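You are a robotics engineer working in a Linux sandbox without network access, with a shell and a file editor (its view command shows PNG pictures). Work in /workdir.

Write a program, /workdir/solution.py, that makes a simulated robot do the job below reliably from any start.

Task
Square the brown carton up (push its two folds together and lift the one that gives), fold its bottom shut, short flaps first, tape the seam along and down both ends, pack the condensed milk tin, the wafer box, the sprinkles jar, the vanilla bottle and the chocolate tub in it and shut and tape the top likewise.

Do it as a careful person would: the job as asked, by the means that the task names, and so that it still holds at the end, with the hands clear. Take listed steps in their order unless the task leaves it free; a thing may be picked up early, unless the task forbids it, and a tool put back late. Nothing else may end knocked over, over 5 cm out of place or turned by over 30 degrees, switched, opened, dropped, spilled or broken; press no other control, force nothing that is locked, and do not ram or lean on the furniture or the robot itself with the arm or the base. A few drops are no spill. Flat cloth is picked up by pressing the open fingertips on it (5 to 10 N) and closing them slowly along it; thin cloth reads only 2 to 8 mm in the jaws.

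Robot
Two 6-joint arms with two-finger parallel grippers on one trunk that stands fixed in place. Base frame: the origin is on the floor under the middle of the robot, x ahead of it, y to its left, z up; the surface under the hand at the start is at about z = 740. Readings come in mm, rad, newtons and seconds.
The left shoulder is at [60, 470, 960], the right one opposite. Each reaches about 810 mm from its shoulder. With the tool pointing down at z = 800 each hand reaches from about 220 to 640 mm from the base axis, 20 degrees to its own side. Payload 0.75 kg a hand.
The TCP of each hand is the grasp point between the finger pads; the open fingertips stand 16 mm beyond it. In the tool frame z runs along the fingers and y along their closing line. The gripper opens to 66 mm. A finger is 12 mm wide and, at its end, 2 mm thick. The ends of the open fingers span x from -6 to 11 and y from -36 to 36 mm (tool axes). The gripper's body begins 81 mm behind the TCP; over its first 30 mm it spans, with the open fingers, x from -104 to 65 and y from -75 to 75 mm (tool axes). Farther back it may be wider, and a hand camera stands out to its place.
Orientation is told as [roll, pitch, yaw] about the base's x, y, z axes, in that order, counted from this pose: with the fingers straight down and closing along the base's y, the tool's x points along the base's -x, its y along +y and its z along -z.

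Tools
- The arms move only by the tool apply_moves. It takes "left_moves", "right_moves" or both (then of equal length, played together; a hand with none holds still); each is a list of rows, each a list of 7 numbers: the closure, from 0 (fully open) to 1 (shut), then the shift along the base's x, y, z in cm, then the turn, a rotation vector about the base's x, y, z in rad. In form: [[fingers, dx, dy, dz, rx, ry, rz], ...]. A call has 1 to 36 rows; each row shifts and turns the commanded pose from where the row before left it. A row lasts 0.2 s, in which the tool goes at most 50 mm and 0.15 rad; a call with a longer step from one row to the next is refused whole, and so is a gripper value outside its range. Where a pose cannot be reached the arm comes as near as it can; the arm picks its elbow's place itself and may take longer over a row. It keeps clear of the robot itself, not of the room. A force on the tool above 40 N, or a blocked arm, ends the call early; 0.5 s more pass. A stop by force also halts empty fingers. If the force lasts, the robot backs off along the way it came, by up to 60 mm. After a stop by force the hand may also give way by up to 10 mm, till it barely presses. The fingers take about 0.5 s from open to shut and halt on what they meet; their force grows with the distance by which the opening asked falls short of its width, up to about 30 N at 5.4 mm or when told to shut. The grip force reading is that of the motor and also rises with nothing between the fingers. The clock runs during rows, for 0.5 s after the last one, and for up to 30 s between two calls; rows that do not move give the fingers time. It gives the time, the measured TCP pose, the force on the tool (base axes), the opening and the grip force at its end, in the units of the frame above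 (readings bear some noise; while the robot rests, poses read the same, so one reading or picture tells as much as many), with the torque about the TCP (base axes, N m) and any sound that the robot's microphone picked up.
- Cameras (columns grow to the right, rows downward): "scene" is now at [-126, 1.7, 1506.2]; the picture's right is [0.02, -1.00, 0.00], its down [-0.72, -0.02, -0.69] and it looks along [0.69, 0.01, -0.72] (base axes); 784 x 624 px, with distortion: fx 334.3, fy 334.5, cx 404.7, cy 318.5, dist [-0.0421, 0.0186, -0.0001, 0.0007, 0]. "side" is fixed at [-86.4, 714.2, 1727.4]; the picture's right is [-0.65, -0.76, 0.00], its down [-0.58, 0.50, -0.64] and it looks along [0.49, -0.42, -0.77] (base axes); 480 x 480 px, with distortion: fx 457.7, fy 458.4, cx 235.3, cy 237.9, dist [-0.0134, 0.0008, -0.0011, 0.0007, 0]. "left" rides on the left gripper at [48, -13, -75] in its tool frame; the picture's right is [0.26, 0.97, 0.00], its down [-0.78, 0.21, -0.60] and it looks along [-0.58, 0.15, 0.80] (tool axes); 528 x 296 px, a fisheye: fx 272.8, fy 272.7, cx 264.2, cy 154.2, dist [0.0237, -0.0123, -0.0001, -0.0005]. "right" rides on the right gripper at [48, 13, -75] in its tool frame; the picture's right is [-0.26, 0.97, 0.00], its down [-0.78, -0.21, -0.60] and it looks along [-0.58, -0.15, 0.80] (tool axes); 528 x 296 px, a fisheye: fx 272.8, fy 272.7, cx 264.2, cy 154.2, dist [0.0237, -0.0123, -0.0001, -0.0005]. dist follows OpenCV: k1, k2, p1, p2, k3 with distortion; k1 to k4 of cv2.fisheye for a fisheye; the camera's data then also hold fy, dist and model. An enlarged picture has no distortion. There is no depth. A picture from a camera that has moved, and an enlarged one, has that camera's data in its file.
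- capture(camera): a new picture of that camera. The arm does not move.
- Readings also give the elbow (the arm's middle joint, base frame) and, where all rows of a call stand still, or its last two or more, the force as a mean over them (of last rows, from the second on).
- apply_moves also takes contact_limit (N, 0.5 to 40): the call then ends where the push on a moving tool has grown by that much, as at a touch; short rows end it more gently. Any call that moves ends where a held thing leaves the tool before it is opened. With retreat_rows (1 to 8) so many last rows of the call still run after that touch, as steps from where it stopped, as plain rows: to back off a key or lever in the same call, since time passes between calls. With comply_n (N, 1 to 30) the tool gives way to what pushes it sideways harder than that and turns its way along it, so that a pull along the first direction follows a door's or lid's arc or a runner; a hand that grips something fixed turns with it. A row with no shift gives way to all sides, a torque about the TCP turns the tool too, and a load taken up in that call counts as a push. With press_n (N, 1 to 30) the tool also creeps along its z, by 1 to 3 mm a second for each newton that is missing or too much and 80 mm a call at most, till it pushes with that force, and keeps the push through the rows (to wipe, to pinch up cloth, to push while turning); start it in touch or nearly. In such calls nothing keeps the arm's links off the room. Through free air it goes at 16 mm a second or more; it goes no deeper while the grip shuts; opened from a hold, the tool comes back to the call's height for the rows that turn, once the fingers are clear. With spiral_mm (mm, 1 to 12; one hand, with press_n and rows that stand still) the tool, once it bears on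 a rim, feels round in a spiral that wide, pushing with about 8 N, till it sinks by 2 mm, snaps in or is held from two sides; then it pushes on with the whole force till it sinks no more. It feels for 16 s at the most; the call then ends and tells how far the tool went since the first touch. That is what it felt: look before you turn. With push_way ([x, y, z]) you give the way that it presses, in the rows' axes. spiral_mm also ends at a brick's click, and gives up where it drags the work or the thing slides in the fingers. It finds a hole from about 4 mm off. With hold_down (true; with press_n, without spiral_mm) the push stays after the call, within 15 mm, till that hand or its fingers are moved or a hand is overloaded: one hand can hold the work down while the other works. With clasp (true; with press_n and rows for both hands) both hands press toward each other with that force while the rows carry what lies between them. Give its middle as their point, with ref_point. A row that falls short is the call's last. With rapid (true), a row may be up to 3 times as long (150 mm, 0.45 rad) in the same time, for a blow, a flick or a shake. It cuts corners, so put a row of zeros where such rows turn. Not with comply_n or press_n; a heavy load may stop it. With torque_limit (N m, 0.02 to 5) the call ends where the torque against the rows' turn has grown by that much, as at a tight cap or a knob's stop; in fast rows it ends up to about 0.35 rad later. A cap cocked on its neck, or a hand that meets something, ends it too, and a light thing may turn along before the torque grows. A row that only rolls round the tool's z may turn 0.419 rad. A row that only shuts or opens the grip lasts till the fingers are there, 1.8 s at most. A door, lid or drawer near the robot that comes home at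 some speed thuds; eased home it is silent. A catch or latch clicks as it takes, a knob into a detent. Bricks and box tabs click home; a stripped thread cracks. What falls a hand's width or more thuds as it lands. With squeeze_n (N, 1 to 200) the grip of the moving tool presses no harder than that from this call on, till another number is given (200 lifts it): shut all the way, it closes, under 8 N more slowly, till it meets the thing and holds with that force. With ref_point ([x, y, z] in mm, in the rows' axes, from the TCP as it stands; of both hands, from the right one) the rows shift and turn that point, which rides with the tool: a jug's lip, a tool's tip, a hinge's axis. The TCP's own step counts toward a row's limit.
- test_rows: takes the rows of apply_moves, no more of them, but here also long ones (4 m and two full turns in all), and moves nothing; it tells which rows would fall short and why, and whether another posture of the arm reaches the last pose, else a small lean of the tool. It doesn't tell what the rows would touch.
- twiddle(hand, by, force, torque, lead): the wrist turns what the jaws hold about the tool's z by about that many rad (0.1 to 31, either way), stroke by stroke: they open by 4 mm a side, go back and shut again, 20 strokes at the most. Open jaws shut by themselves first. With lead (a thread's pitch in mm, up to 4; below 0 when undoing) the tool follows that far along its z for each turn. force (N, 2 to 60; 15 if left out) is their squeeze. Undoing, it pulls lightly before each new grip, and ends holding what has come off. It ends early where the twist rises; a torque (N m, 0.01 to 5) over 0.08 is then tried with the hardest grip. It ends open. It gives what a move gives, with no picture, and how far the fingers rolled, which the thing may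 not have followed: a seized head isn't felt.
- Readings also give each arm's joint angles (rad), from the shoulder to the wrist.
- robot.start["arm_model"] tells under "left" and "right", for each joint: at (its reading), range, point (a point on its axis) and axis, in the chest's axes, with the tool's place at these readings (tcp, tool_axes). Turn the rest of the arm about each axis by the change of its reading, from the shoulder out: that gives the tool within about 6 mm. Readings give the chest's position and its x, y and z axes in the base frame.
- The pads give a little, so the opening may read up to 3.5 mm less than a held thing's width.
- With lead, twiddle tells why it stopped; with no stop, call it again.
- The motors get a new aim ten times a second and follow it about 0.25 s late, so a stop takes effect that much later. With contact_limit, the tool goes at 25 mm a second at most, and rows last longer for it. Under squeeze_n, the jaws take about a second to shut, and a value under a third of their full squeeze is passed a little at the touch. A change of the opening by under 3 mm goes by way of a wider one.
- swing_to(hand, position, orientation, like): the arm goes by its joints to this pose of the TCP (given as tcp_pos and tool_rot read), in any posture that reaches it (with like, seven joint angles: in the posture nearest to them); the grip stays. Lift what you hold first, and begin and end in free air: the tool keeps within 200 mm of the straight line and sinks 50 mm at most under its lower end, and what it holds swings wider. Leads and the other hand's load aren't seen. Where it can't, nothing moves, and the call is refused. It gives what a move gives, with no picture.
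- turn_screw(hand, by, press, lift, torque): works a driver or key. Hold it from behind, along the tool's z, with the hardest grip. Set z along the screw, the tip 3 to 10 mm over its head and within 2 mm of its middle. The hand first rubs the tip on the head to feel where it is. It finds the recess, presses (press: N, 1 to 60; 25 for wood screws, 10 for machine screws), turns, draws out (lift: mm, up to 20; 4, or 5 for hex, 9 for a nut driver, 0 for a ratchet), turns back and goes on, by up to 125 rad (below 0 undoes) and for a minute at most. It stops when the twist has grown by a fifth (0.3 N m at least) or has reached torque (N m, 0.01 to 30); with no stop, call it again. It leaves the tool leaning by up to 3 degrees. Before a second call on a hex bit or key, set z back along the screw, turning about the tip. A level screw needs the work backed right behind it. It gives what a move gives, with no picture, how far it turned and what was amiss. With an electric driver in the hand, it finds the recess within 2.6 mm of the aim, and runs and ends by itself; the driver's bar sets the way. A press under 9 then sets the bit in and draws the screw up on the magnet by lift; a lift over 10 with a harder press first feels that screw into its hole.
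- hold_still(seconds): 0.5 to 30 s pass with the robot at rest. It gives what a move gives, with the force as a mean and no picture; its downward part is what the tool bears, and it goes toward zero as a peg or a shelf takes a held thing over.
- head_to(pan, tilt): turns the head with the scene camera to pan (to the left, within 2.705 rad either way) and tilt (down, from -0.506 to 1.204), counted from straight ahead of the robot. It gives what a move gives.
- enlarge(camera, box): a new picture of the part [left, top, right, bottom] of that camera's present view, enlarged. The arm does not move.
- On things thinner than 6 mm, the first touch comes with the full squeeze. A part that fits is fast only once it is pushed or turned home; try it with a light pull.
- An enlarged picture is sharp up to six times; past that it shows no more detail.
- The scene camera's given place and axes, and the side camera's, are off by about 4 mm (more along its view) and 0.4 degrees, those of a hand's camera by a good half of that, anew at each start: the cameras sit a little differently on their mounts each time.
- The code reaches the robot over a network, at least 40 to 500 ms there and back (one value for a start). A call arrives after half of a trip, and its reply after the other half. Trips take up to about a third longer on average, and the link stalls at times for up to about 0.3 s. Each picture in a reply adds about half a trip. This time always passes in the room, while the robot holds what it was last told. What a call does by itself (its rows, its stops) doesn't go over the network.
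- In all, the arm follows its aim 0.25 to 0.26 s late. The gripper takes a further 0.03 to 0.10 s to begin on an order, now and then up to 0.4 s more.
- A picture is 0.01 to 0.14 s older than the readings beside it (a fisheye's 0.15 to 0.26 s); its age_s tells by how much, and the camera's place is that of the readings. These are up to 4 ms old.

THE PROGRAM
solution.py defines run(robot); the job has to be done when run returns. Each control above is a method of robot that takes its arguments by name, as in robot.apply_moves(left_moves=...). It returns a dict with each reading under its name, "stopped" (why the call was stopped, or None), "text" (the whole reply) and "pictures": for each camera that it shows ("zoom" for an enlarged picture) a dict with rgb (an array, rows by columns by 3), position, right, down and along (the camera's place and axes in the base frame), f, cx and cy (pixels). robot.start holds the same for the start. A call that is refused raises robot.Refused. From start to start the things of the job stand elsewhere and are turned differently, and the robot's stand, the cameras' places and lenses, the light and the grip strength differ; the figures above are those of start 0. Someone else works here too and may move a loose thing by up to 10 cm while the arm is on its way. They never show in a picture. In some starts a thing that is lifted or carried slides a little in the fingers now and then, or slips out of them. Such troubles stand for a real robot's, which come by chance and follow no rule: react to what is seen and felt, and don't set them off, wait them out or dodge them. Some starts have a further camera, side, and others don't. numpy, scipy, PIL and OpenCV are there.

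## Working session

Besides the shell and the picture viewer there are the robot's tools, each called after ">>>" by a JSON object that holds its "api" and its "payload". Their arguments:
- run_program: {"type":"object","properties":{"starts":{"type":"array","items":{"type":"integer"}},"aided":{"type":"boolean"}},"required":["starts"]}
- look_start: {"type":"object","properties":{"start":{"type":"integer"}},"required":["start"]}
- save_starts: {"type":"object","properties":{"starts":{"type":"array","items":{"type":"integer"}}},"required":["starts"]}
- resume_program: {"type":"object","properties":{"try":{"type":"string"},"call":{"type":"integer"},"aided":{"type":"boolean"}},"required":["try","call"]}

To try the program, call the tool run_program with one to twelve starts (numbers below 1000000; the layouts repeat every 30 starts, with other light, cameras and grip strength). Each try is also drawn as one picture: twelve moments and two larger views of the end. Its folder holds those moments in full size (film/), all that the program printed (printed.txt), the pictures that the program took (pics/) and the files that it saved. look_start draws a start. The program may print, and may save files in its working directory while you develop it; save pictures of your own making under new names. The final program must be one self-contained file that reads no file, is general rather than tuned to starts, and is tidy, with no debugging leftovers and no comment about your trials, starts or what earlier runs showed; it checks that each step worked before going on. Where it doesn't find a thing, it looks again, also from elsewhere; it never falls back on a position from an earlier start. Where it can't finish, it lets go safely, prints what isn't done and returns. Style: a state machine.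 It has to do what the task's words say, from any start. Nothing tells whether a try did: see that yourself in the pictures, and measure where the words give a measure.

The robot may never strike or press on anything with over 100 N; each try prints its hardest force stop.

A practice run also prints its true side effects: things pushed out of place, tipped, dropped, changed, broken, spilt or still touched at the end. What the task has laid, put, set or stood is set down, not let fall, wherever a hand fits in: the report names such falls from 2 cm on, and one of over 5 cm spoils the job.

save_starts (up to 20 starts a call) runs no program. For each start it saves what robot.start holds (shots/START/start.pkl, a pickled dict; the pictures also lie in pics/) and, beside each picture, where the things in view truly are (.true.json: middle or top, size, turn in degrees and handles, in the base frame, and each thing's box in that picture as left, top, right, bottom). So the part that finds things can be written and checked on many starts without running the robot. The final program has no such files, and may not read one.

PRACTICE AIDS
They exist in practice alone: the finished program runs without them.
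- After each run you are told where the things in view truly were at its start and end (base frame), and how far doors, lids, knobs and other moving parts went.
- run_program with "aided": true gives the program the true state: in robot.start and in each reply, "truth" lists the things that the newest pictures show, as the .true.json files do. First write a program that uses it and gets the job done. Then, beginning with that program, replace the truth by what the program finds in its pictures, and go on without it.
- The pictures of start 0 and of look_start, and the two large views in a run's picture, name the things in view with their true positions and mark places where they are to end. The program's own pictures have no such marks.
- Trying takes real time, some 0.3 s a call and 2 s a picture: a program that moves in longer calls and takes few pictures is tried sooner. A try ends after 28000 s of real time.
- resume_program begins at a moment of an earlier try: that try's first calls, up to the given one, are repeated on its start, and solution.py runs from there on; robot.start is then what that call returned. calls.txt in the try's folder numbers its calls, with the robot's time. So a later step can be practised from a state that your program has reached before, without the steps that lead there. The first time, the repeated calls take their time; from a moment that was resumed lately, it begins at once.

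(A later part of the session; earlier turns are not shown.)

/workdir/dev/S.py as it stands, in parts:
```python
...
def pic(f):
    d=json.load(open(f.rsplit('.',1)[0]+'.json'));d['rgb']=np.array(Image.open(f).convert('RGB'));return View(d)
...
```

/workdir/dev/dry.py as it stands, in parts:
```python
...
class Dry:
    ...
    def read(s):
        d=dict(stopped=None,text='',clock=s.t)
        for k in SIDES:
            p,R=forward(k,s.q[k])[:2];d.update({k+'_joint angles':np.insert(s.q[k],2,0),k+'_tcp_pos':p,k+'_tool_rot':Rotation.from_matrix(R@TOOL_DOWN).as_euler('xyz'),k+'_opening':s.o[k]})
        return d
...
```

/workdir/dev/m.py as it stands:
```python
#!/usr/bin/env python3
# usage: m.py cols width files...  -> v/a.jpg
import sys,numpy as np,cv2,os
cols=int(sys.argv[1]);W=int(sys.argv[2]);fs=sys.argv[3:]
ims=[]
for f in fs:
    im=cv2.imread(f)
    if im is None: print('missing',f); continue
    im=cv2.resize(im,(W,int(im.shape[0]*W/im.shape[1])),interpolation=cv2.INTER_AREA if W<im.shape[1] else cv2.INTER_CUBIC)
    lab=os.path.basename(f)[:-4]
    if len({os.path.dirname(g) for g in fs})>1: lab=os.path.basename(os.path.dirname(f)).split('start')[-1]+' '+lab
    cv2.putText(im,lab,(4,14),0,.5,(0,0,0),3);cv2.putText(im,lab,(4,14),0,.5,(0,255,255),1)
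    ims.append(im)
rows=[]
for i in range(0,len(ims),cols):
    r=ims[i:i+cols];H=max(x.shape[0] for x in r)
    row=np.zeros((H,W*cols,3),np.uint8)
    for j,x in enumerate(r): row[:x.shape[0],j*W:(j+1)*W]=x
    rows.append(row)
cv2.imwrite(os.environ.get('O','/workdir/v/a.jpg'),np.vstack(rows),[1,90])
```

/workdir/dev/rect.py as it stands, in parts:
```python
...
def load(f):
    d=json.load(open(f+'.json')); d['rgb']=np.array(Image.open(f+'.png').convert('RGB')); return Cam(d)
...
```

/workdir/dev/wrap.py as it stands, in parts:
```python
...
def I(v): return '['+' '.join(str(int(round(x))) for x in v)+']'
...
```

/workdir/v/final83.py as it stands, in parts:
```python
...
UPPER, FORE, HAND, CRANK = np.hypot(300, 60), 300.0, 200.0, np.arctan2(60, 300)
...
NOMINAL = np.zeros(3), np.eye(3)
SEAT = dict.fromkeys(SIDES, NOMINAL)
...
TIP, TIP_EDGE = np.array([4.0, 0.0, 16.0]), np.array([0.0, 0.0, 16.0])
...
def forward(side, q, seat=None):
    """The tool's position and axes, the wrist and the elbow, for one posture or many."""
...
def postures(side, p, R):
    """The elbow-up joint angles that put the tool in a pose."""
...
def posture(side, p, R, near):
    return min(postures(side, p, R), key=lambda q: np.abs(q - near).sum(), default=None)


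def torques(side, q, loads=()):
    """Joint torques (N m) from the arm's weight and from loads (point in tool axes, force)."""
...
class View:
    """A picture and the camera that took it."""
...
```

View /workdir/runs/083_start128/film.png

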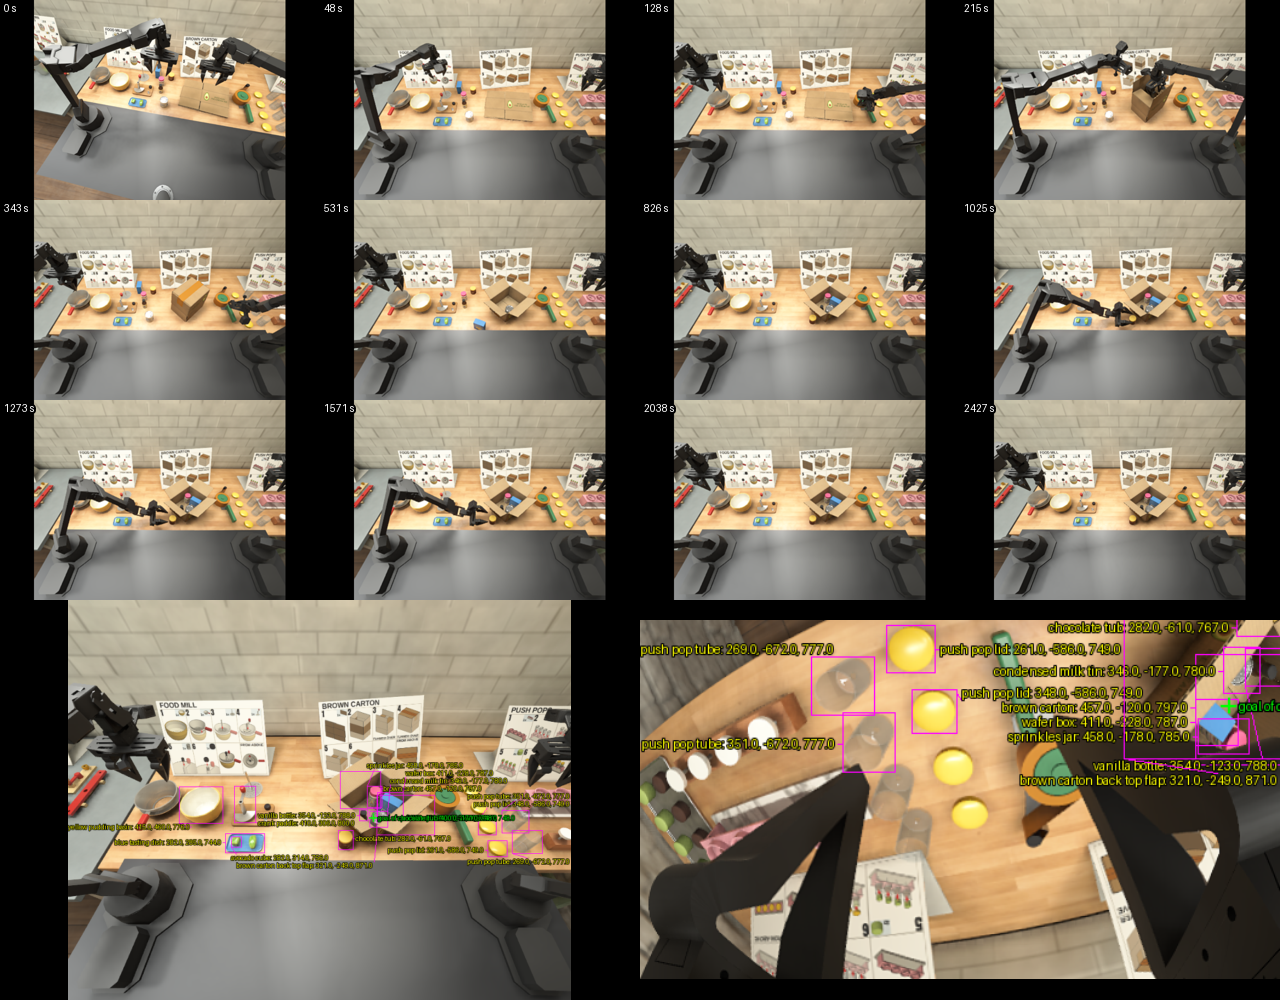

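```bash
cd /workdir; cat > dev/tp.py <<'E'
import sys,glob,json,cv2,numpy as np,os
rows=[]
for d in sorted(glob.glob(f'/workdir/runs/{int(sys.argv[1]):03d}_*')):
    s=d.split('start')[-1]
    if sys.argv[2:] and s not in sys.argv[2:]: continue
    fs=sorted(glob.glob(d+'/pics/*.png'),key=lambda f:int(os.path.basename(f).split('_')[0]));got={}
    for a,b in zip(fs[22:],fs[23:]):
        j=json.load(open(b[:-3]+'json'))
        if 'zoom' in a and 'right' in b and np.dot(j['along'],[-.69,.72,0])>.5 and j['position'][1]<-220 and j['position'][0]>500: got[j['position'][2]<1005]=a,b
    t=[]
    for k in (False,True):
        if k not in got: t.append(np.zeros((190,390,3),np.uint8));continue
        a,b=map(cv2.imread,got[k]);t+=[cv2.resize(a,(200,190),interpolation=cv2.INTER_AREA),cv2.resize(b[:,110:420],(190,190),interpolation=cv2.INTER_AREA)]
    r=np.hstack(t);cv2.putText(r,s,(3,14),0,.5,(0,0,0),3);cv2.putText(r,s,(3,14),0,.5,(0,255,255),1);rows.append(r)
rows+=[0*rows[0]]*(len(rows)%2)
cv2.imwrite('/workdir/v/a.jpg',np.vstack([np.hstack(rows[i:i+2]) for i in range(0,len(rows),2)]),[1,92])
E
python3 dev/tp.py 83
```

```text
(no output)
```

View /workdir/v/a.jpg

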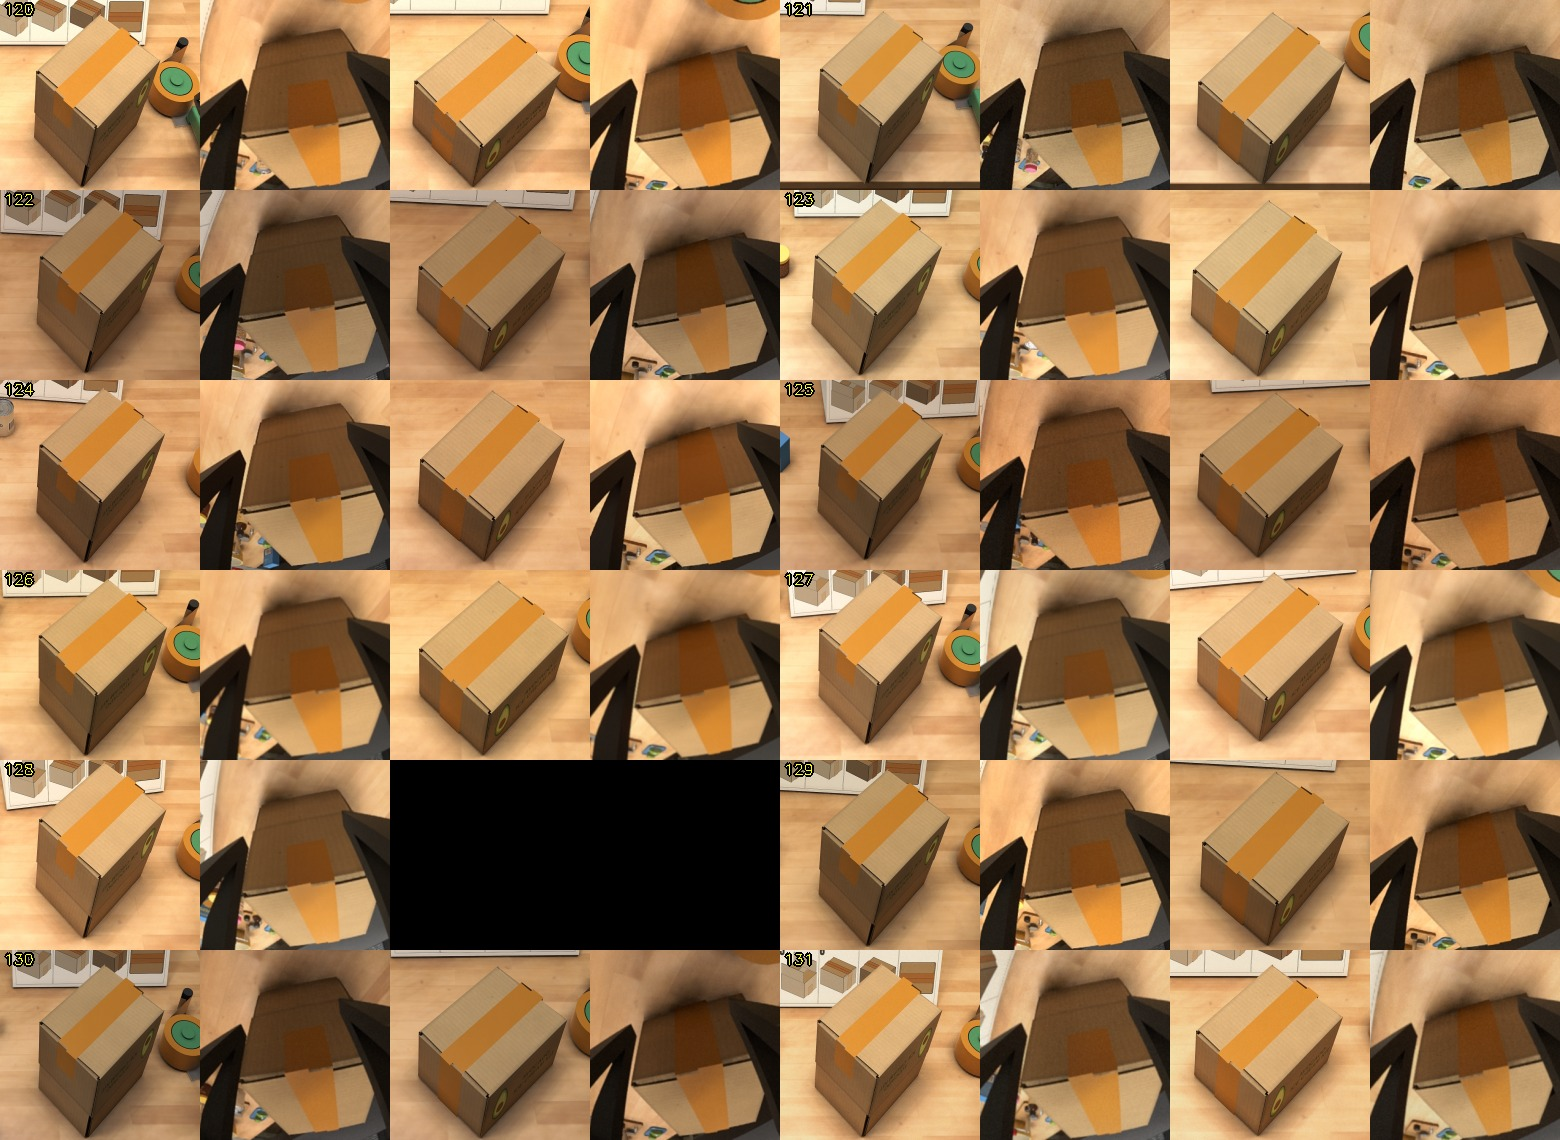

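```bash
cd /workdir/runs/083_start128/pics; ls *.png | sort -n | tail -n +75 | head -120 | sed 's/.png//;s/_zoom/z/;s/_left/l/;s/_right/r/' | tr '\n' ' '; cd /workdir; sed -n 1,175p src/p3b.py
```

```text
313z 316r 322r 330r 333z 334z 337l 343l 351z 352z 355r 361r 369r 372z 373z 376l 382l 390z 391z 395r 402z 403z 404z 405z 406z 407z 408z 409z 411z 414l 416z 417z 420l 422z 423z 426l 429z 430z 433l 435z 436z 439l 441z 442z 445l 448z 449z 452l 454z 455z 458l 460z 461z 464l 466z 468z 471l 473z 474z 477l 479z 480z 483l 488l 494z 495z 498l 500z 501z 504l 506z 507z 510l 513z 514z 517l 519z 520z 523l 525z 526z 529l 531z 532z 536l 538z 539z 542l 544z 545z 548l 550z 551z 554l 556z 557z 561l 563z 564z 567l 569z 570z 573l 575z 576z 579l 581z 582z 586l 588z 589z 592l 594z 595z 598l 600z 601z 604l 606z 607z 

# ---------------------------------------------------------------- finding things

# The tones of the table: lightness, red against green and green against blue, all as logarithms.
WOOD = np.float32([0.0, 0.22, 0.33])


def lines(ends, spacing):
    """Points along straight lines, and their directions."""
    found = []
    for a, b in np.array(ends, float):
        n = max(int(norm(b - a) / spacing), 1)
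        found += [(a + (k + 0.5) / n * (b - a), unit(b - a)) for k in range(n)]
    return np.array(found)


def arc(centre, radius, span=180, spacing=7):
    """Points along a level circle, so far to both sides of the x axis, and their directions."""
    n = int(np.radians(2 * span) * radius / spacing)
    angles = (np.arange(n) + 0.5) / n * 2 * span - span
    return np.stack([centre + radius * heading(angles), heading(angles + 90)], 1)


def ring(points):
    return list(zip(points, np.roll(points, 1, 0)))


def drum(centre, radius, half, eye):
    """The edges that an eye sees of a cylinder along the z axis."""
    ray = eye - centre
    span, R = np.degrees(np.arccos(min(radius / norm(ray * LEVEL), 0.9))), turn(Z, bearing(ray))
    rims = [arc(s * half * Z, radius, 180 if s * ray[2] > half else span, 4) for s in (1, -1)]
    sides = lines([(radius * heading(s * span) - half * Z, radius * heading(s * span) + half * Z) for s in (1, -1)], 4)
    return np.vstack(rims + [sides]) @ R.T + [centre, 0 * Z]


class Sight:
    """A view prepared for finding things: its colours, balanced by that of the table, its edges, and what may stand in the way."""

    def __init__(self, view, screens):
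        self.view, self.screens = view, screens
        logs = np.log(blur(view.rgb.astype(np.float32), 1.3 if view.angles is None else 0.8) + 10)
        light, red, yellow = logs.mean(-1), logs[..., 0] - logs[..., 1], logs[..., 1] - logs[..., 2]
        wooden = (red > 0.05) & (red < 0.4) & (yellow > 0.15) & (yellow < 0.55)
        wooden |= not wooden.any()
        self.tones = np.dstack([light, red, yellow])
        self.tones += WOOD - np.median(self.tones[wooden], 0)
        self.warmth = np.percentile(self.tones[wooden][:, 1:].sum(1), 80)
        features = np.dstack([light, 3 * (red - 0.6 * yellow), yellow]) * np.float32(60)
        dx, dy = (cv2.Sobel(features, -1, *order, scale=1 / 8) for order in ((1, 0), (0, 1)))
        xx, yy, xy = (dx * dx).sum(-1), (dy * dy).sum(-1), (dx * dy).sum(-1)
        energy = xx + yy + 1e-6
        crest = (energy / cv2.dilate(energy, np.ones((3, 3), np.uint8))) ** 2
        self.edges = np.dstack([yy - xx, -2 * xy]) * (crest / (energy + 2.5 * np.median(energy) + 0.1))[..., None]
        self.blurred, self.masks = {}, {}

    def shows(self, P, more=()):
        pixels = self.view.project(P)
        seen = ((pixels > 2) & (pixels < self.view.size - 3)).all(-1)
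        for screen in (*more, *self.screens):
            seen[seen] = ~screen.hides(self.view.place, P[seen])
        return seen

    def colour(self, name):
        """Which pixels have a colour; None stands for any."""
        if name not in self.masks:
            self.masks = {name: np.float32(self.colours()[name] if name else np.ones(self.view.size[::-1]))}
        return self.masks[name]

    def colours(self):
        light, red, yellow = np.moveaxis(self.tones, -1, 0)
        glaring = self.view.rgb[..., 0] > 243
        return {'silver': (light > -0.5) & (abs(red - 0.01) < 0.1) & (abs(yellow - 0.05) < 0.15),
                'black': (light < (-0.35 if self.view.angles is None else 0.4)) & (abs(red - 0.03) < 0.13) & (abs(yellow - 0.03) < 0.17),
                'blue': (red < -0.15) & (yellow < -0.08),
                'green': (red < -0.15) & (yellow > 0.1),
                'lime': (light > -0.5) & (red < 0.04) & (yellow > 0.2),
                'wood': (light > -0.8) & (red < 0.45) & (yellow > 0.12) & (yellow < 0.58)
                & ((red > 0.05 + 0.25 * yellow) & (red + yellow > 0.52 * self.warmth) | glaring),
                'pink': (red > 0.17) & (yellow < 0.02),
                'yellow': (light > -0.35) & (yellow - red > 0.3) & (red > -0.08)}

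    def agreement(self, pixels, ways, sigma):
        """How well the picture's edges, blurred over so many pixels, run along given directions at given pixels."""
        level = int(np.clip(np.round(2 * np.log2(sigma)), 0, 7))
        if level not in self.blurred:
            self.blurred[level] = np.int16(blur(self.edges, 2 ** (level / 2)) * np.float32(1000 * np.hypot(1, 2 ** (level / 2))))
        field, (u, v) = self.view.read(self.blurred[level], pixels) / 1000, np.moveaxis(unit(ways + 1e-9), -1, 0)
        return np.clip(field[..., 0] * (u * u - v * v) + field[..., 1] * 2 * u * v, -0.2, 1.1)

    def match(self, shape, poses, reach):
        """How well the edges of a shape, which may be off by a reach, are seen at each of some poses (x, y, yaw) on the table."""
        places = poses * LEVEL + TABLE * Z
        return self.match_in_space(shape, places, turn(Z, poses[:, 2]), reach * self.view.scale(places.mean(0) + shape[:, 0].mean(0)))

    def match_in_space(self, shape, places, axes, sigma):
        if len(places) > 500:
            return np.concatenate([self.match_in_space(shape, places[k:k + 500], axes[k:k + 500], sigma) for k in range(0, len(places), 500)])
        R = np.swapaxes(axes, 1, 2)
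        P = places[:, None] + shape[:, 0] @ R
        pixels = self.view.project(P)
        ways = self.view.project(P + shape[:, 1] @ R) - pixels
        weights = norm(ways) + 1e-6
        return (self.agreement(pixels, ways, sigma) * weights).sum(1) / weights.sum(1)


def grid(*axes):
    return np.stack(np.meshgrid(*axes, indexing='ij'), -1).reshape(-1, len(axes)).astype(float)


def climb(rate, pose, step, twist):
    """The best pose nearby and its rating, sought in ever finer steps; twist is the turn that goes with a shift of 1 mm."""
    steps = grid(range(-2, 3), range(-2, 3), range(-2, 3) if twist else [0]) * [1, 1, twist]
    while True:
        ratings = rate(pose + step * steps, step)
        pose, step = pose + step * steps[ratings.argmax()], step / 2
        if step < 0.3:
            return ratings.max(), pose


def peaks(poses, ratings, number, apart):
    """The best poses that lie apart from each other."""
    found, ratings = [], ratings.copy()
    while len(found) < number and ratings.max() > 0:
        found.append(poses[ratings.argmax()])
        ratings[norm((poses - found[-1]) * LEVEL) < apart] = 0
    return found


def tinted(sights, colour, points, poses):
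    """For poses of a thing: the share of some of its points that are seen in a colour, and how much of them each sight shows."""
    P = (poses * LEVEL + TABLE * Z)[:, None] + points @ np.swapaxes(turn(Z, poses[:, 2]), 1, 2)
    seen = np.array([sight.shows(P[:, 0]) for sight in sights]) * [[1.0 + (sight.view.angles is None)] for sight in sights]
    shares = [sight.view.sample(sight.colour(colour), P)[0].mean(1) for sight in sights]
    return (shares * seen).sum(0) / (seen.sum(0) + 0.3), seen


def good_shape(kind):
    """The edges of a good; a round one faces the camera with its x axis."""
    top, (lid, thick) = kind.height * Z, kind.lid
    if not kind.radius:
        feet = np.array([[1, 1, 0], [1, -1, 0], [-1, -1, 0], [-1, 1, 0]]) * [*kind.half, 0]
        return np.vstack([lines(ring(feet + top), 6), lines(list(zip(feet, feet + top)), 16)])
    shoulder = top - (thick + 2.5 * (kind.radius - lid)) * Z
    sides = [(s * lid * Y + top, s * lid * Y + top - thick * Z) for s in (1, -1)] + [(s * kind.radius * Y, s * kind.radius * Y + shoulder) for s in (1, -1)]
    return np.vstack([arc(top, lid, spacing=4), arc(top - thick * Z, lid, 70), arc(0 * Z, kind.radius, 60, 12), lines(sides, 10)])


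def find_upright(sights, kind, spots):
    """The best rating and pose of a standing thing among some spots of the table."""
    shape, star = good_shape(kind), np.vstack([0 * X, heading(np.arange(0, 360, 60))])
    top, beside = kind.height * Z + 0.7 * kind.lid[0] * star, kind.height * Z + (kind.lid[0] + 16) * star
    best = 0.0, 0 * Z
    for spot in peaks(spots, tinted(sights, kind.colour, top, spots)[0] - 0.8 * tinted(sights, kind.colour, beside, spots)[0] - 0.1, 8, 18):
        seen = tinted(sights, kind.colour, top, spot[None])[1][:, 0]

        def rate(poses, reach):
            total = 0
            for sight, weight in zip(sights, seen):
                if weight:
                    facing = np.column_stack([poses[:, :2], bearing((sight.view.place - poses).T)])
                    total += weight * sight.match(shape, facing if kind.radius else poses, reach)
            return total / seen.sum()

        span = np.arange(-12, 13, 2 if kind.radius else 3)
        poses = spot + grid(span, span, [0] if kind.radius else range(0, 180, 9))
        ratings = rate(poses, 1.3 if kind.radius else 2.5) * tinted(sights, kind.colour, top, poses)[0]
        for start in peaks(poses, ratings - 0.6 * ratings.max(), 3, 6):
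            rating, pose = climb(rate, start, 1.3, 0 if kind.radius else 2)
            rating *= tinted(sights, kind.colour, top, pose[None])[0][0]
            if rating > best[0]:
                best = rating, pose
    return best
```

```bash
cd /workdir; sed -n 176,262p src/p3b.py; P=runs/083_start128/pics; python3 dev/m.py 4 390 $P/352_zoom.png $P/373_zoom.png $P/391_zoom.png $P/395_right.png $P/411_zoom.png $P/414_left.png $P/420_left.png $P/483_left.png
```

```text
def find_good(sights, name, spots, floor=TABLE):
    """The best rating and place of a standing good. At a single spot its edges alone count, as its lid may glare."""
    kind = GOODS[name]
    rating, pose = find_upright(sights, kind._replace(height=kind.height + floor - TABLE, colour=kind.colour if len(spots) > 1 else None), spots)
    return rating, Good.standing(name, *pose, floor)


def find_fallen(sights, name, spots, floor=TABLE):
    """The best rating and place of a good that lies on its side."""
    kind, found = GOODS[name], []
    if not kind.radius:
        for (wide, high), roll in ((kind.half, 90), (kind.half[::-1], 0)):
            rating, pose = find_upright(sights, kind._replace(half=(kind.height / 2, wide), height=2 * high + floor - TABLE, lid=(wide, 0)), spots)
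            found.append((rating, Good(name, [*pose[:2], floor + high], turn(Z, pose[2]) @ turn(Y, 90) @ turn(Z, roll))))
        return max(found, key=lambda choice: choice[0])
    (lid, thick), top, middle = kind.lid, kind.height / 2, (kind.radius + floor - TABLE) * Z
    neck = thick + 2.5 * (kind.radius - lid)
    marks = middle + (top - thick / 2) * X + lid * np.array([lean(Y, 180 + angle) for angle in (-25, 0, 25)])

    def rate(poses, reach):
        share, seen = tinted(sights, kind.colour, marks, poses)
        axes, total = turn(Z, poses[:, 2].mean()) @ turn(Y, 90), 0
        for sight, weight in zip(sights, seen):
            eye = (sight.view.place - poses.mean(0) * LEVEL - TABLE * Z - middle) @ axes
            shape = np.vstack([drum(-neck / 2 * Z, kind.radius, top - neck / 2, eye), drum((top - thick / 2) * Z, lid, thick / 2, eye)])
            if weight.any():
                total = total + weight * sight.match(shape[::2] @ turn(Y, -90) + [middle, 0 * Z], poses, reach)
        return (0.6 + 0.4 * share) * total / (seen.sum(0) + 0.3)

    rounds = [spots + yaw * Z for yaw in range(0, 360, 12)]
    for pose in peaks(np.vstack(rounds), np.concatenate([rate(poses, 3) for poses in rounds]) + 1, 6, 6):
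        found += [climb(rate, pose + yaw * Z, 2, 2) for yaw in (0, 180)]
    rating, pose = max(found, key=lambda choice: choice[0])
    return rating, Good(name, [*pose[:2], floor + kind.radius], turn(Z, pose[2]) @ turn(Y, 90))


def find_marked(sights, colour, marks, shape, yaws):
    """The best rating and pose of a thing whose origin and some more marks show in a colour."""
    spots, best = grid(range(220, 720, 6), range(-700, 200, 6), [0]), (0.0, None)
    for spot in peaks(spots, tinted(sights, colour, marks, spots)[0] - 0.25, 90, 30):
        sight = max(sights, key=lambda sight: sight.shows(spot + TABLE * Z + 150 * heading(np.arange(0, 360, 10))).sum())
        poses = spot + grid(range(-15, 16, 5), range(-15, 16, 5), yaws)
        found = climb(lambda poses, reach: sight.match(shape, poses, reach), poses[sight.match(shape, poses, 4).argmax()], 2.5, 0.4)
        best = max(best, found, key=lambda choice: choice[0])
    return best


def gun_shape():
    """The edges of the lying tape gun, counted from the middle of its roll."""
    hub, tail = 54 * Z, [((-295, 25, z), (-295, 43, z)) for z in (15, 44)]
    handle = np.array([((-288, y, z), (-172, y, z)) for y, z in ((24, 44), (45, 17))] + tail) - Gun.ROLL
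    return np.vstack([arc(hub, Gun.ROLL_RADIUS), arc(hub, 38), arc(56 * Z - Gun.ROLL, 12, spacing=4), lines(handle, 7)])


def find_gun(sights):
    rating, pose = find_marked(sights, 'green', 54 * Z + 26 * heading(np.arange(0, 360, 45)), gun_shape(), range(-60, 61, 3))
    return rating, rating and Gun.by_roll(pose)


def fit_held_gun(sights, p, R):
    """How the gun sits in the hand that stands at a pose: the rating, and the roller's place in tool axes with the angle of the hold."""
    def poses(slips):
        axes = R @ Gun.hold(48).T @ Rotation.from_rotvec(slips[:, 3:] / [70, 190, 190]).as_matrix()
        return p + np.einsum('nij,nj->ni', axes, slips[:, :3] - Gun.HANDLE), axes

    def rate(slips, reach):
        (places, axes), total = poses(slips), 0
        for sight in sights:
            eye = (sight.view.place - places.mean(0)) @ axes.mean(0)
            for shape in (drum(0 * Z, 12.5, 25, eye), drum(Gun.ROLL, Gun.ROLL_RADIUS, 24.5, eye)):
                total += sight.match_in_space(shape, places, axes, reach * sight.view.scale(places.mean(0))) / (2 * len(sights))
        return total

    slips = grid(range(-20, 21, 4), [0], [0], [0], range(-60, 61, 4), range(-28, 29, 4))
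    steps = grid(*[(-1, 0, 1)] * 6)
    steps[:, 4:] += steps[:, [2, 1]] * [1, -1]
    for reach in (4, 3, 3, 2, 2, 1, 1, 0.5):
        ratings = rate(slips, reach)
        best = slips[ratings.argmax()]
        slips = best + 0.7 * reach * steps
    place = poses(best[None])[0]
    return ratings.max(), ((place[0] - p) @ R, 48 + np.degrees(best[4] / 190))


def find_flat_carton(sights):
    """Finds the flat carton by the avocado printed on it and by its outline."""
```

View /workdir/v/a.jpg

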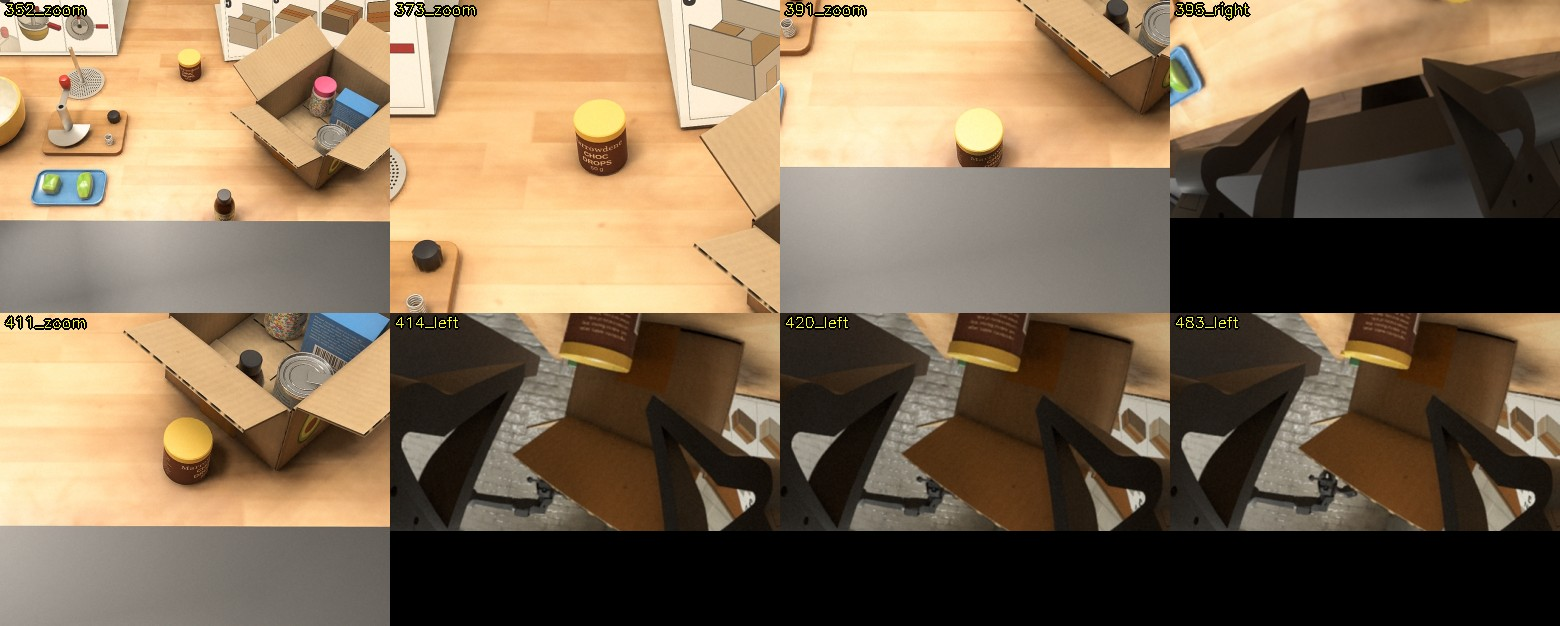

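```bash
cd /workdir/runs/083_start124; grep -n swing_to calls.txt | cut -d: -f2 | awk '{printf "%s(%s) ",$1,$2}'; echo; cd pics; ls *.png | sort -n | tail -n +60 | head -80 | sed 's/.png//;s/_zoom/z/;s/_left/l/;s/_right/r/' | tr '\n' ' '; ls ../film; grep -c 'capture\|enlarge' ../calls.txt; ls *.png | wc -l
cat > /workdir/dev/pc.py <<'E'
import sys,glob,os,json,numpy as np
d=glob.glob(f'/workdir/runs/{int(sys.argv[1]):03d}_start{sys.argv[2]}')[0];a,b=map(int,sys.argv[3:5])
fs=sorted(glob.glob(d+'/pics/*.png'),key=lambda f:int(os.path.basename(f).split('_')[0]));fs=[f for f in fs if '/000_' not in f];k=0
for l in open(d+'/calls.txt'):
    n,t,_,c=l.split()[:4];f=None
    if c in('capture','enlarge'): f=fs[k];k+=1
    if a<=int(n)<=b:
        j=f and json.load(open(f[:-3]+'json'))
        print(f'{n}:'+(os.path.basename(f)[:-4]+(str(np.round(j['position']).astype(int).tolist()) if c=='capture' else '') if f else c[:2]+f'{float(t):.0f}'),end=' ')
print()
E
```

```text
1(0.8) 2(1.6) 158(281.8) 170(298.1) 191(358.9) 202(371.6) 209(392.9) 220(418.6) 263(515.8) 264(516.6) 272(529.3) 273(530.2) 288(548.4) 289(549.2) 298(563.0) 299(563.8) 314(582.6) 315(583.4) 324(597.2) 325(598.1) 553(1014.0) 565(1030.4) 586(1090.2) 597(1103.1) 
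233z 239r 253z 260z 265z 268z 269z 274r 279r 286r 291z 292z 295l 300l 314z 315z 316z 317z 318z 321l 326l 341z 342z 343z 344z 345z 348l 353l 368z 369z 370z 371z 372z 375l 381l 389z 390z 393r 398r 406r 410z 411z 414l 419l 428z 429z 433r 438r 446r 449z 450z 453l 458l 463z 464z 467l 473l 481z 482z 485r 490r 496z 497z 500r 505r 510z 511z 514r 526r 529z 530z 533l 538l 546z 547z 551r 556r 563r 566z 570z 00_0s.png
01_37s.png
02_83s.png
03_142s.png
04_203s.png
05_282s.png
06_357s.png
07_498s.png
08_685s.png
09_847s.png
10_996s.png
11_1112s.png
151
155
```

```bash
cd /workdir; python3 dev/pc.py 83 124 250 345; P=runs/083_start124/pics; python3 dev/m.py 4 390 $P/292_zoom.png $P/295_left.png $P/300_left.png $P/318_zoom.png $P/326_left.png $P/372_zoom.png $P/381_left.png $P/390_zoom.png
```

```text
250:ap498 251:ap500 252:291_zoom 253:292_zoom 254:ap506 255:ho507 256:295_left[528, 97, 875] 257:ap509 258:ap510 259:ap511 260:ho512 261:300_left[546, 79, 844] 262:ap515 263:sw516 264:sw517 265:ap518 266:ap520 267:ap521 268:ap522 269:ap523 270:ap525 271:ap528 272:sw529 273:sw530 274:314_zoom 275:315_zoom 276:316_zoom 277:317_zoom 278:318_zoom 279:ap539 280:ho540 281:321_left[529, 98, 875] 282:ap542 283:ap544 284:ap545 285:ho546 286:326_left[548, 77, 843] 287:ap548 288:sw548 289:sw549 290:ap551 291:ap552 292:ap554 293:ap555 294:ap556 295:ap557 296:ap559 297:ap562 298:sw563 299:sw564 300:341_zoom 301:342_zoom 302:343_zoom 303:344_zoom 304:345_zoom 305:ap573 306:ho574 307:348_left[529, 98, 875] 308:ap576 309:ap578 310:ap579 311:ho580 312:353_left[544, 73, 844] 313:ap582 314:sw583 315:sw583 316:ap585 317:ap586 318:ap588 319:ap589 320:ap590 321:ap592 322:ap593 323:ap596 324:sw597 325:sw598 326:368_zoom 327:369_zoom 328:370_zoom 329:371_zoom 330:372_zoom 331:ap608 332:ho609 333:375_left[528, 97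, 875] 334:ap611 335:ap612 336:ap613 337:ho614 338:381_left[546, 78, 844] 339:ap616 340:ap620 341:ap621 342:ap622 343:ap624 344:ap625 345:ap628 
```

View /workdir/v/a.jpg

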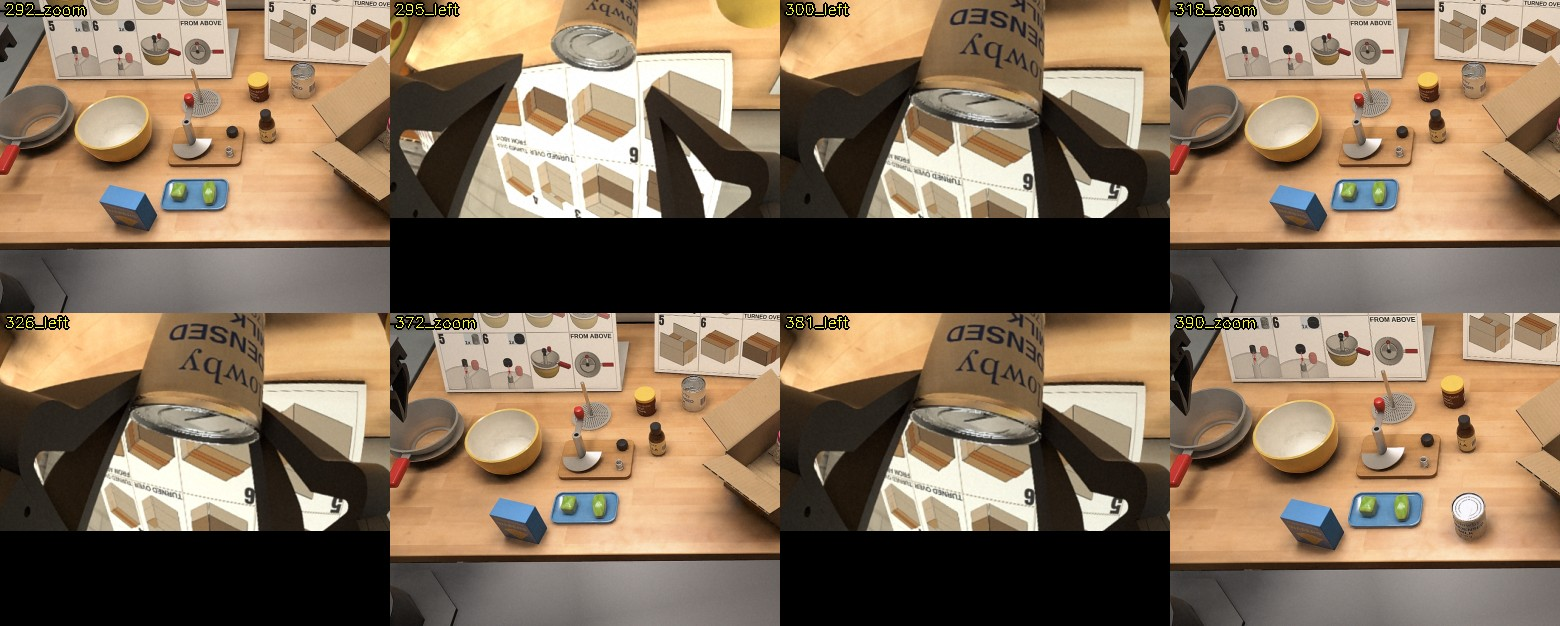

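>>> {"api": "save_starts", "payload": {"starts": [121,122,124,125,128,131]}}

```text
shots/121: start.pkl, pics/000_scene.true.json, pics/000_right.true.json, pics/000_left.true.json, pics/000_side.true.json
shots/122: start.pkl, pics/000_scene.true.json, pics/000_right.true.json, pics/000_left.true.json, pics/000_side.true.json
shots/124: start.pkl, pics/000_scene.true.json, pics/000_right.true.json, pics/000_left.true.json, pics/000_side.true.json
shots/125: start.pkl, pics/000_scene.true.json, pics/000_right.true.json, pics/000_left.true.json, pics/000_side.true.json
shots/128: start.pkl, pics/000_scene.true.json, pics/000_right.true.json, pics/000_left.true.json, pics/000_side.true.json
shots/131: start.pkl, pics/000_scene.true.json, pics/000_right.true.json, pics/000_left.true.json, pics/000_side.true.json
```

```bash
cd /workdir; cat >> dev/S.py <<'E'
def reading(s,f):
    """side and joint readings that belong to a hand picture of a final-form run (needs save_starts)"""
    side='left' if 'left' in os.path.basename(f) else 'right';st=pickle.load(open(f'/workdir/shots/{s}/start.pkl','rb'))
    p0,R0=forward(side,np.delete(st[side+'_joint angles'],2),NOMINAL)[:2];v0=View(st['pictures'][side]);v=pic(f)
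    A0,A=(x.axes if abs(np.array(st['pictures'][side]['along'])@v0.axes[:,2]-1)<1e-3 else x.axes.T for x in (v0,v))
    R=A@A0.T@R0;p=v.place-A@A0.T@(v0.place-p0);keep=SEAT[side];SEAT[side]=NOMINAL;q=postures(side,p,R);SEAT[side]=keep
    return side,q,v
E
cat > /tmp/t.py <<'E'
exec(open('/workdir/dev/S.py').read())
for n in (295,300):
    side,qs,v=reading(124,f'/workdir/runs/083_start124/pics/{n}_left.png');q=qs[0];p,R=forward(side,q)[:2]
    for dz in (0,40,80,120):
        q=posture(side,p+dz*Z,R,q);print(n,dz,I(p),I(np.degrees(q)),'bend',round(np.degrees(q[2]-CRANK)),[torques(side,q,[(TIP,-w*Z)])[1:3] for w in (0,2)])
E
python3 /tmp/t.py; tail -n +41 dev/dry.py | cut -c1-220; grep -h 'why' runs/07[2-7]*/printed.txt | cut -c1-110 | sed 's/[0-9]*//g' | sort | uniq -c | sort -rn | head
```

```text
295 0 [599 50 848] [36 52 57 12 33 -13] bend 45 [array([10.6,  4.3]), array([12. ,  5.1])]
295 40 [599 50 848] [36 49 54 11 38 -11] bend 43 [array([10.5,  4.4]), array([11.9,  5.3])]
295 80 [599 50 848] [36 47 50 10 44 -10] bend 39 [array([10.5,  4.5]), array([11.9,  5.3])]
295 120 [599 50 848] [36 46 44 9 51 -8] bend 33 [array([10.5,  4.5]), array([11.8,  5.4])]
300 0 [617 32 816] [36 62 42 10 37 -11] bend 31 [array([11.2,  4.4]), array([12.6,  5.2])]
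300 40 [617 32 816] [36 59 41 9 42 -9] bend 29 [array([11.1,  4.5]), array([12.5,  5.3])]
300 80 [617 32 816] [36 57 37 8 48 -8] bend 25 [array([11.1,  4.5]), array([12.5,  5.4])]
300 120 [617 32 816] [36 57 29 8 55 -7] bend 18 [array([11.1,  4.5]), array([12.5,  5.4])]
    def sv(s,shots): s.room=pickle.load(open(f'/workdir/v/room{start}.pkl','rb'));f=pickle.load(open(f'/workdir/v/f{start}.pkl','rb'));return f[0].moved(f[0].pose) if hasattr(f[0],'pose') else Carton(f[0].centre,f[0].axe
    Eyes.survey=sv;Eyes.aim=Eyes.shot=lambda *a:0;Eyes.carton=lambda s,e,*a:e.folded({2:90,3:90}) if NAME in('put_gun_back','hold_long_flaps') else e;Eyes.goods=Eyes.gun_at_hand=Eyes.gun=lambda s,g,*a:g;Eyes.at_hand=lamb
    J=Job(Dry());state=J.survey;out=[];T0=time.time()
    globals()['print']=lambda *a,**k:out.append(f'{a[1][0]}-{a[2].split()[-1]}{a[3]}') if 'take' in a[0] else 0
    try:
      for _ in range(46):
        if not state: break
        NAME=state.__name__;M.clear();t0=time.time();state=state()
        w=[f'{k}{v:.0f}'+f'@{W.get(k)}'*verb for k,v in M.items() if (v<(12 if k!='jump' else -20) if verb else k in('room','goods','trunk','hands') and v<2 and 'gun' not in NAME or k=='sing' and v<12 or k=='lim' and v<2
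        if w or verb: out.append(NAME+(f' t{J.arms.robot.t:.0f} cpu{time.time()-t0:.0f} '*verb)+'('+' '.join(w)+')'+'\n'*verb)
        if NAME=='flip': out.append('|')
    except Trouble as e: out.append(f'FAIL {NAME} {e}')
    del globals()['print'];print(start,*out,f't{J.arms.robot.t:.0f} cpu{time.time()-T0:.0f}',flush=True)
if __name__=='__main__':
    for s in sys.argv[1:]: dry(int(s),len(sys.argv)==2)
      3  r r   why w  (row : the arm can't take that pose from this posture; short by . mm and . rad)
      3    why ow  (row : the arm can't take that pose from this posture; short by . mm and . rad)
      3    why  the commanded pose is now the measured one
      1    why ts limit at  N (the readings are from after the stop); the commanded pose is now the measured one
      1    take right sprinkles jar  [-.  .]   why  the commanded pose is now the measured one
      1    take right condensed milk tin  [. .]   held . [-. -.]   why  the commanded pose is now the
      1    take right condensed milk tin  [. . ]   held . [-. -.]   why  the commanded pose is now the mea
      1    take right condensed milk tin  [.  .]   held . [-.  .]   why  the commanded pose is now the mea
      1    take right condensed milk tin  [-. -.]   held . [ .  -.]   why its limit at  N (the readings 
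      1    take right condensed milk tin  [-.   .]   held . [. .]   why its limit at  N (the readings are 
```

```bash
cd /workdir; for s in 121 125 120; do grep -v 'apply_moves$\|enlarge$\|capture$\|hold_still$' runs/083_start$s/calls.txt | awk '{printf "%s(%s)%s ",$1,$2,$5}'; echo; done; grep -h -B1 -A1 'refused' runs/07[4-7]*/printed.txt | cut -c1-160 | head -20; grep -h "can't take that pose" runs/07[4-7]*/printed.txt | grep why | cut -c1-200
```

```text
1(0.8) 2(1.6) 5(8.0) 165(294.5) 176(307.4) 198(368.8) 199(370.0) 200(371.3) 206(379.7) 208(388.1) 209(388.8) 219(413.3) 230(438.9) 503(1121.0) 515(1134.7) 536(1193.1) 546(1203.3) 
1(0.8) 2(1.6) 5(7.3) 173(297.6) 186(313.0) 187(314.0) 190(319.2) 198(334.7) 200(342.4) 201(343.2) 209(361.2) 253(448.8) 260(469.6) 271(495.1) 514(943.0) 558(1029.9) 567(1053.9) 611(1141.5) 
1(0.8) 2(1.7) 5(9.1) 141(264.1) 153(281.2) 174(343.5) 184(355.8) 191(377.4) 202(404.0) 416(842.8) 428(860.9) 449(921.4) 460(933.8) 476(986.2) 487(1000.4) 508(1062.6) 518(1074.8) 
   gun 0.56 [ 0.4 -0.8  1.8]   hold 0.33 [ 2.   2.6 -7.5] 55 gun@[0 3 -2]49 take_gun t1202  gun@[0 3 -2]
   refused right
   hold 0.46 [  0.5  -2.  -11.6] 55 gun@[4 -3 -2] r0 r3snap50 tape t1224 C[402 -169 797] y-48 th93 f[90 90 90 90] gun@[5 1 -1]
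--
   gun 0.46 [ 0.  -1.9 -2.1]   hold 0.32 [ 2.   4.  20.3] 46 gun@[1 3 6]11 take_gun t263  gun@[1 3 6]
   refused right
   hold 0.48 [-0.1 -0.9  4.4] 51 gun@[1 -1 2] r0 r212 tape t287 C[406 -173 871] y-49 th87 f[90 90 90 90] gun@[1 1 1]
--
   gun 0.46 [ 0.  -1.9  0. ]   hold 0.31 [ 1.1  3.3 16.7] 47 gun@[0 2 4]45 take_gun t1038  tin[3 2 0]t0 box[4 2 0]t0 gun@[0 2 4]
   refused right
   hold 0.45 [ -1.5  -0.8 -13. ] 55 gun@[1 -2 -3] r0 r3snap46 tape t1061 C[402 -170 797] y-47 th93 f[90 90 90 90] tin[3 2 0]t0 box[4 2 0]t0 gun@[1 1 -4]
--
 r0 r3 r4 r0 r1 r0snap15 tape_seam t321 C[396 -133 871] y-47 th87 f[90 92 90 90] gun@[5 -3 -4]
   refused right
   gun 0.50 [3.8 1.9 0.9]16 put_gun_back t339 C[395 -133 871] y-47 th87 f[85 90 68 88]
--
   gun 0.52 [ 0.  -2.2  0. ]   hold 0.31 [ 1.8 -0.  -6.1] 54 gun@[1 0 -1]13 take_gun t281  gun@[1 0 -1]
   refused right
   hold 0.46 [ -0.5   3.  -10.3] 55 gun@[2 1 0] r0 r214 tape t301 C[415 -178 871] y-48 th87 f[90 90 90 90] gun@[1 3 -1]
--
   why ow 4 (row 4: the arm can't take that pose from this posture; short by 36.0 mm and 0.07 rad)
   why ow 3 (row 3: the arm can't take that pose from this posture; short by 22.0 mm and 0.035 rad)
```

```bash
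cd /workdir; for s in 122 131; do grep -v 'apply_moves$\|enlarge$\|capture$\|hold_still$' runs/083_start$s/calls.txt | awk '{printf "%s(%s)%s ",$1,$2,$5}'; echo; n=$(grep swing runs/083_start$s/calls.txt | awk '$1>20{print $1;exit}'); python3 dev/pc.py 83 $s $((n-16)) $((n+12)); done
```

```text
1(0.8) 2(1.6) 5(8.5) 167(276.7) 168(277.4) 173(287.6) 174(288.4) 207(361.5) 219(376.4) 240(436.2) 251(448.5) 258(469.1) 269(494.4) 423(794.1) 424(794.9) 427(800.4) 428(801.2) 549(1040.9) 582(1115.1) 593(1128.2) 
151:ap256 152:179_zoom 153:ap257 154:ap258 155:ap259 156:ap262 157:185_zoom 158:ap264 159:ap265 160:188_zoom 161:ap268 162:ap269 163:ap273 164:ap274 165:ap276 166:195_zoom 167:sw277 168:sw277 169:ap279 170:ap281 171:ap284 172:ap287 173:sw288 174:sw288 175:205_zoom 176:206_zoom 177:207_zoom 178:ap296 179:ap301 
1(1.0) 2(2.1) 5(10.1) 114(256.4) 115(257.7) 120(269.9) 121(271.1) 159(386.8) 192(476.4) 203(493.0) 210(517.0) 221(545.9) 440(1082.0) 473(1172.8) 484(1189.7) 
98:ap227 99:124_zoom 100:ap230 101:ap232 102:ap233 103:ap236 104:129_zoom 105:ap239 106:ap241 107:133_zoom 108:ap245 109:ap246 110:ap251 111:ap252 112:ap254 113:140_zoom 114:sw256 115:sw258 116:ap260 117:ap262 118:ap266 119:ap269 120:sw270 121:sw271 122:150_zoom 123:151_zoom 124:152_zoom 125:ap281 126:ap286 
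```

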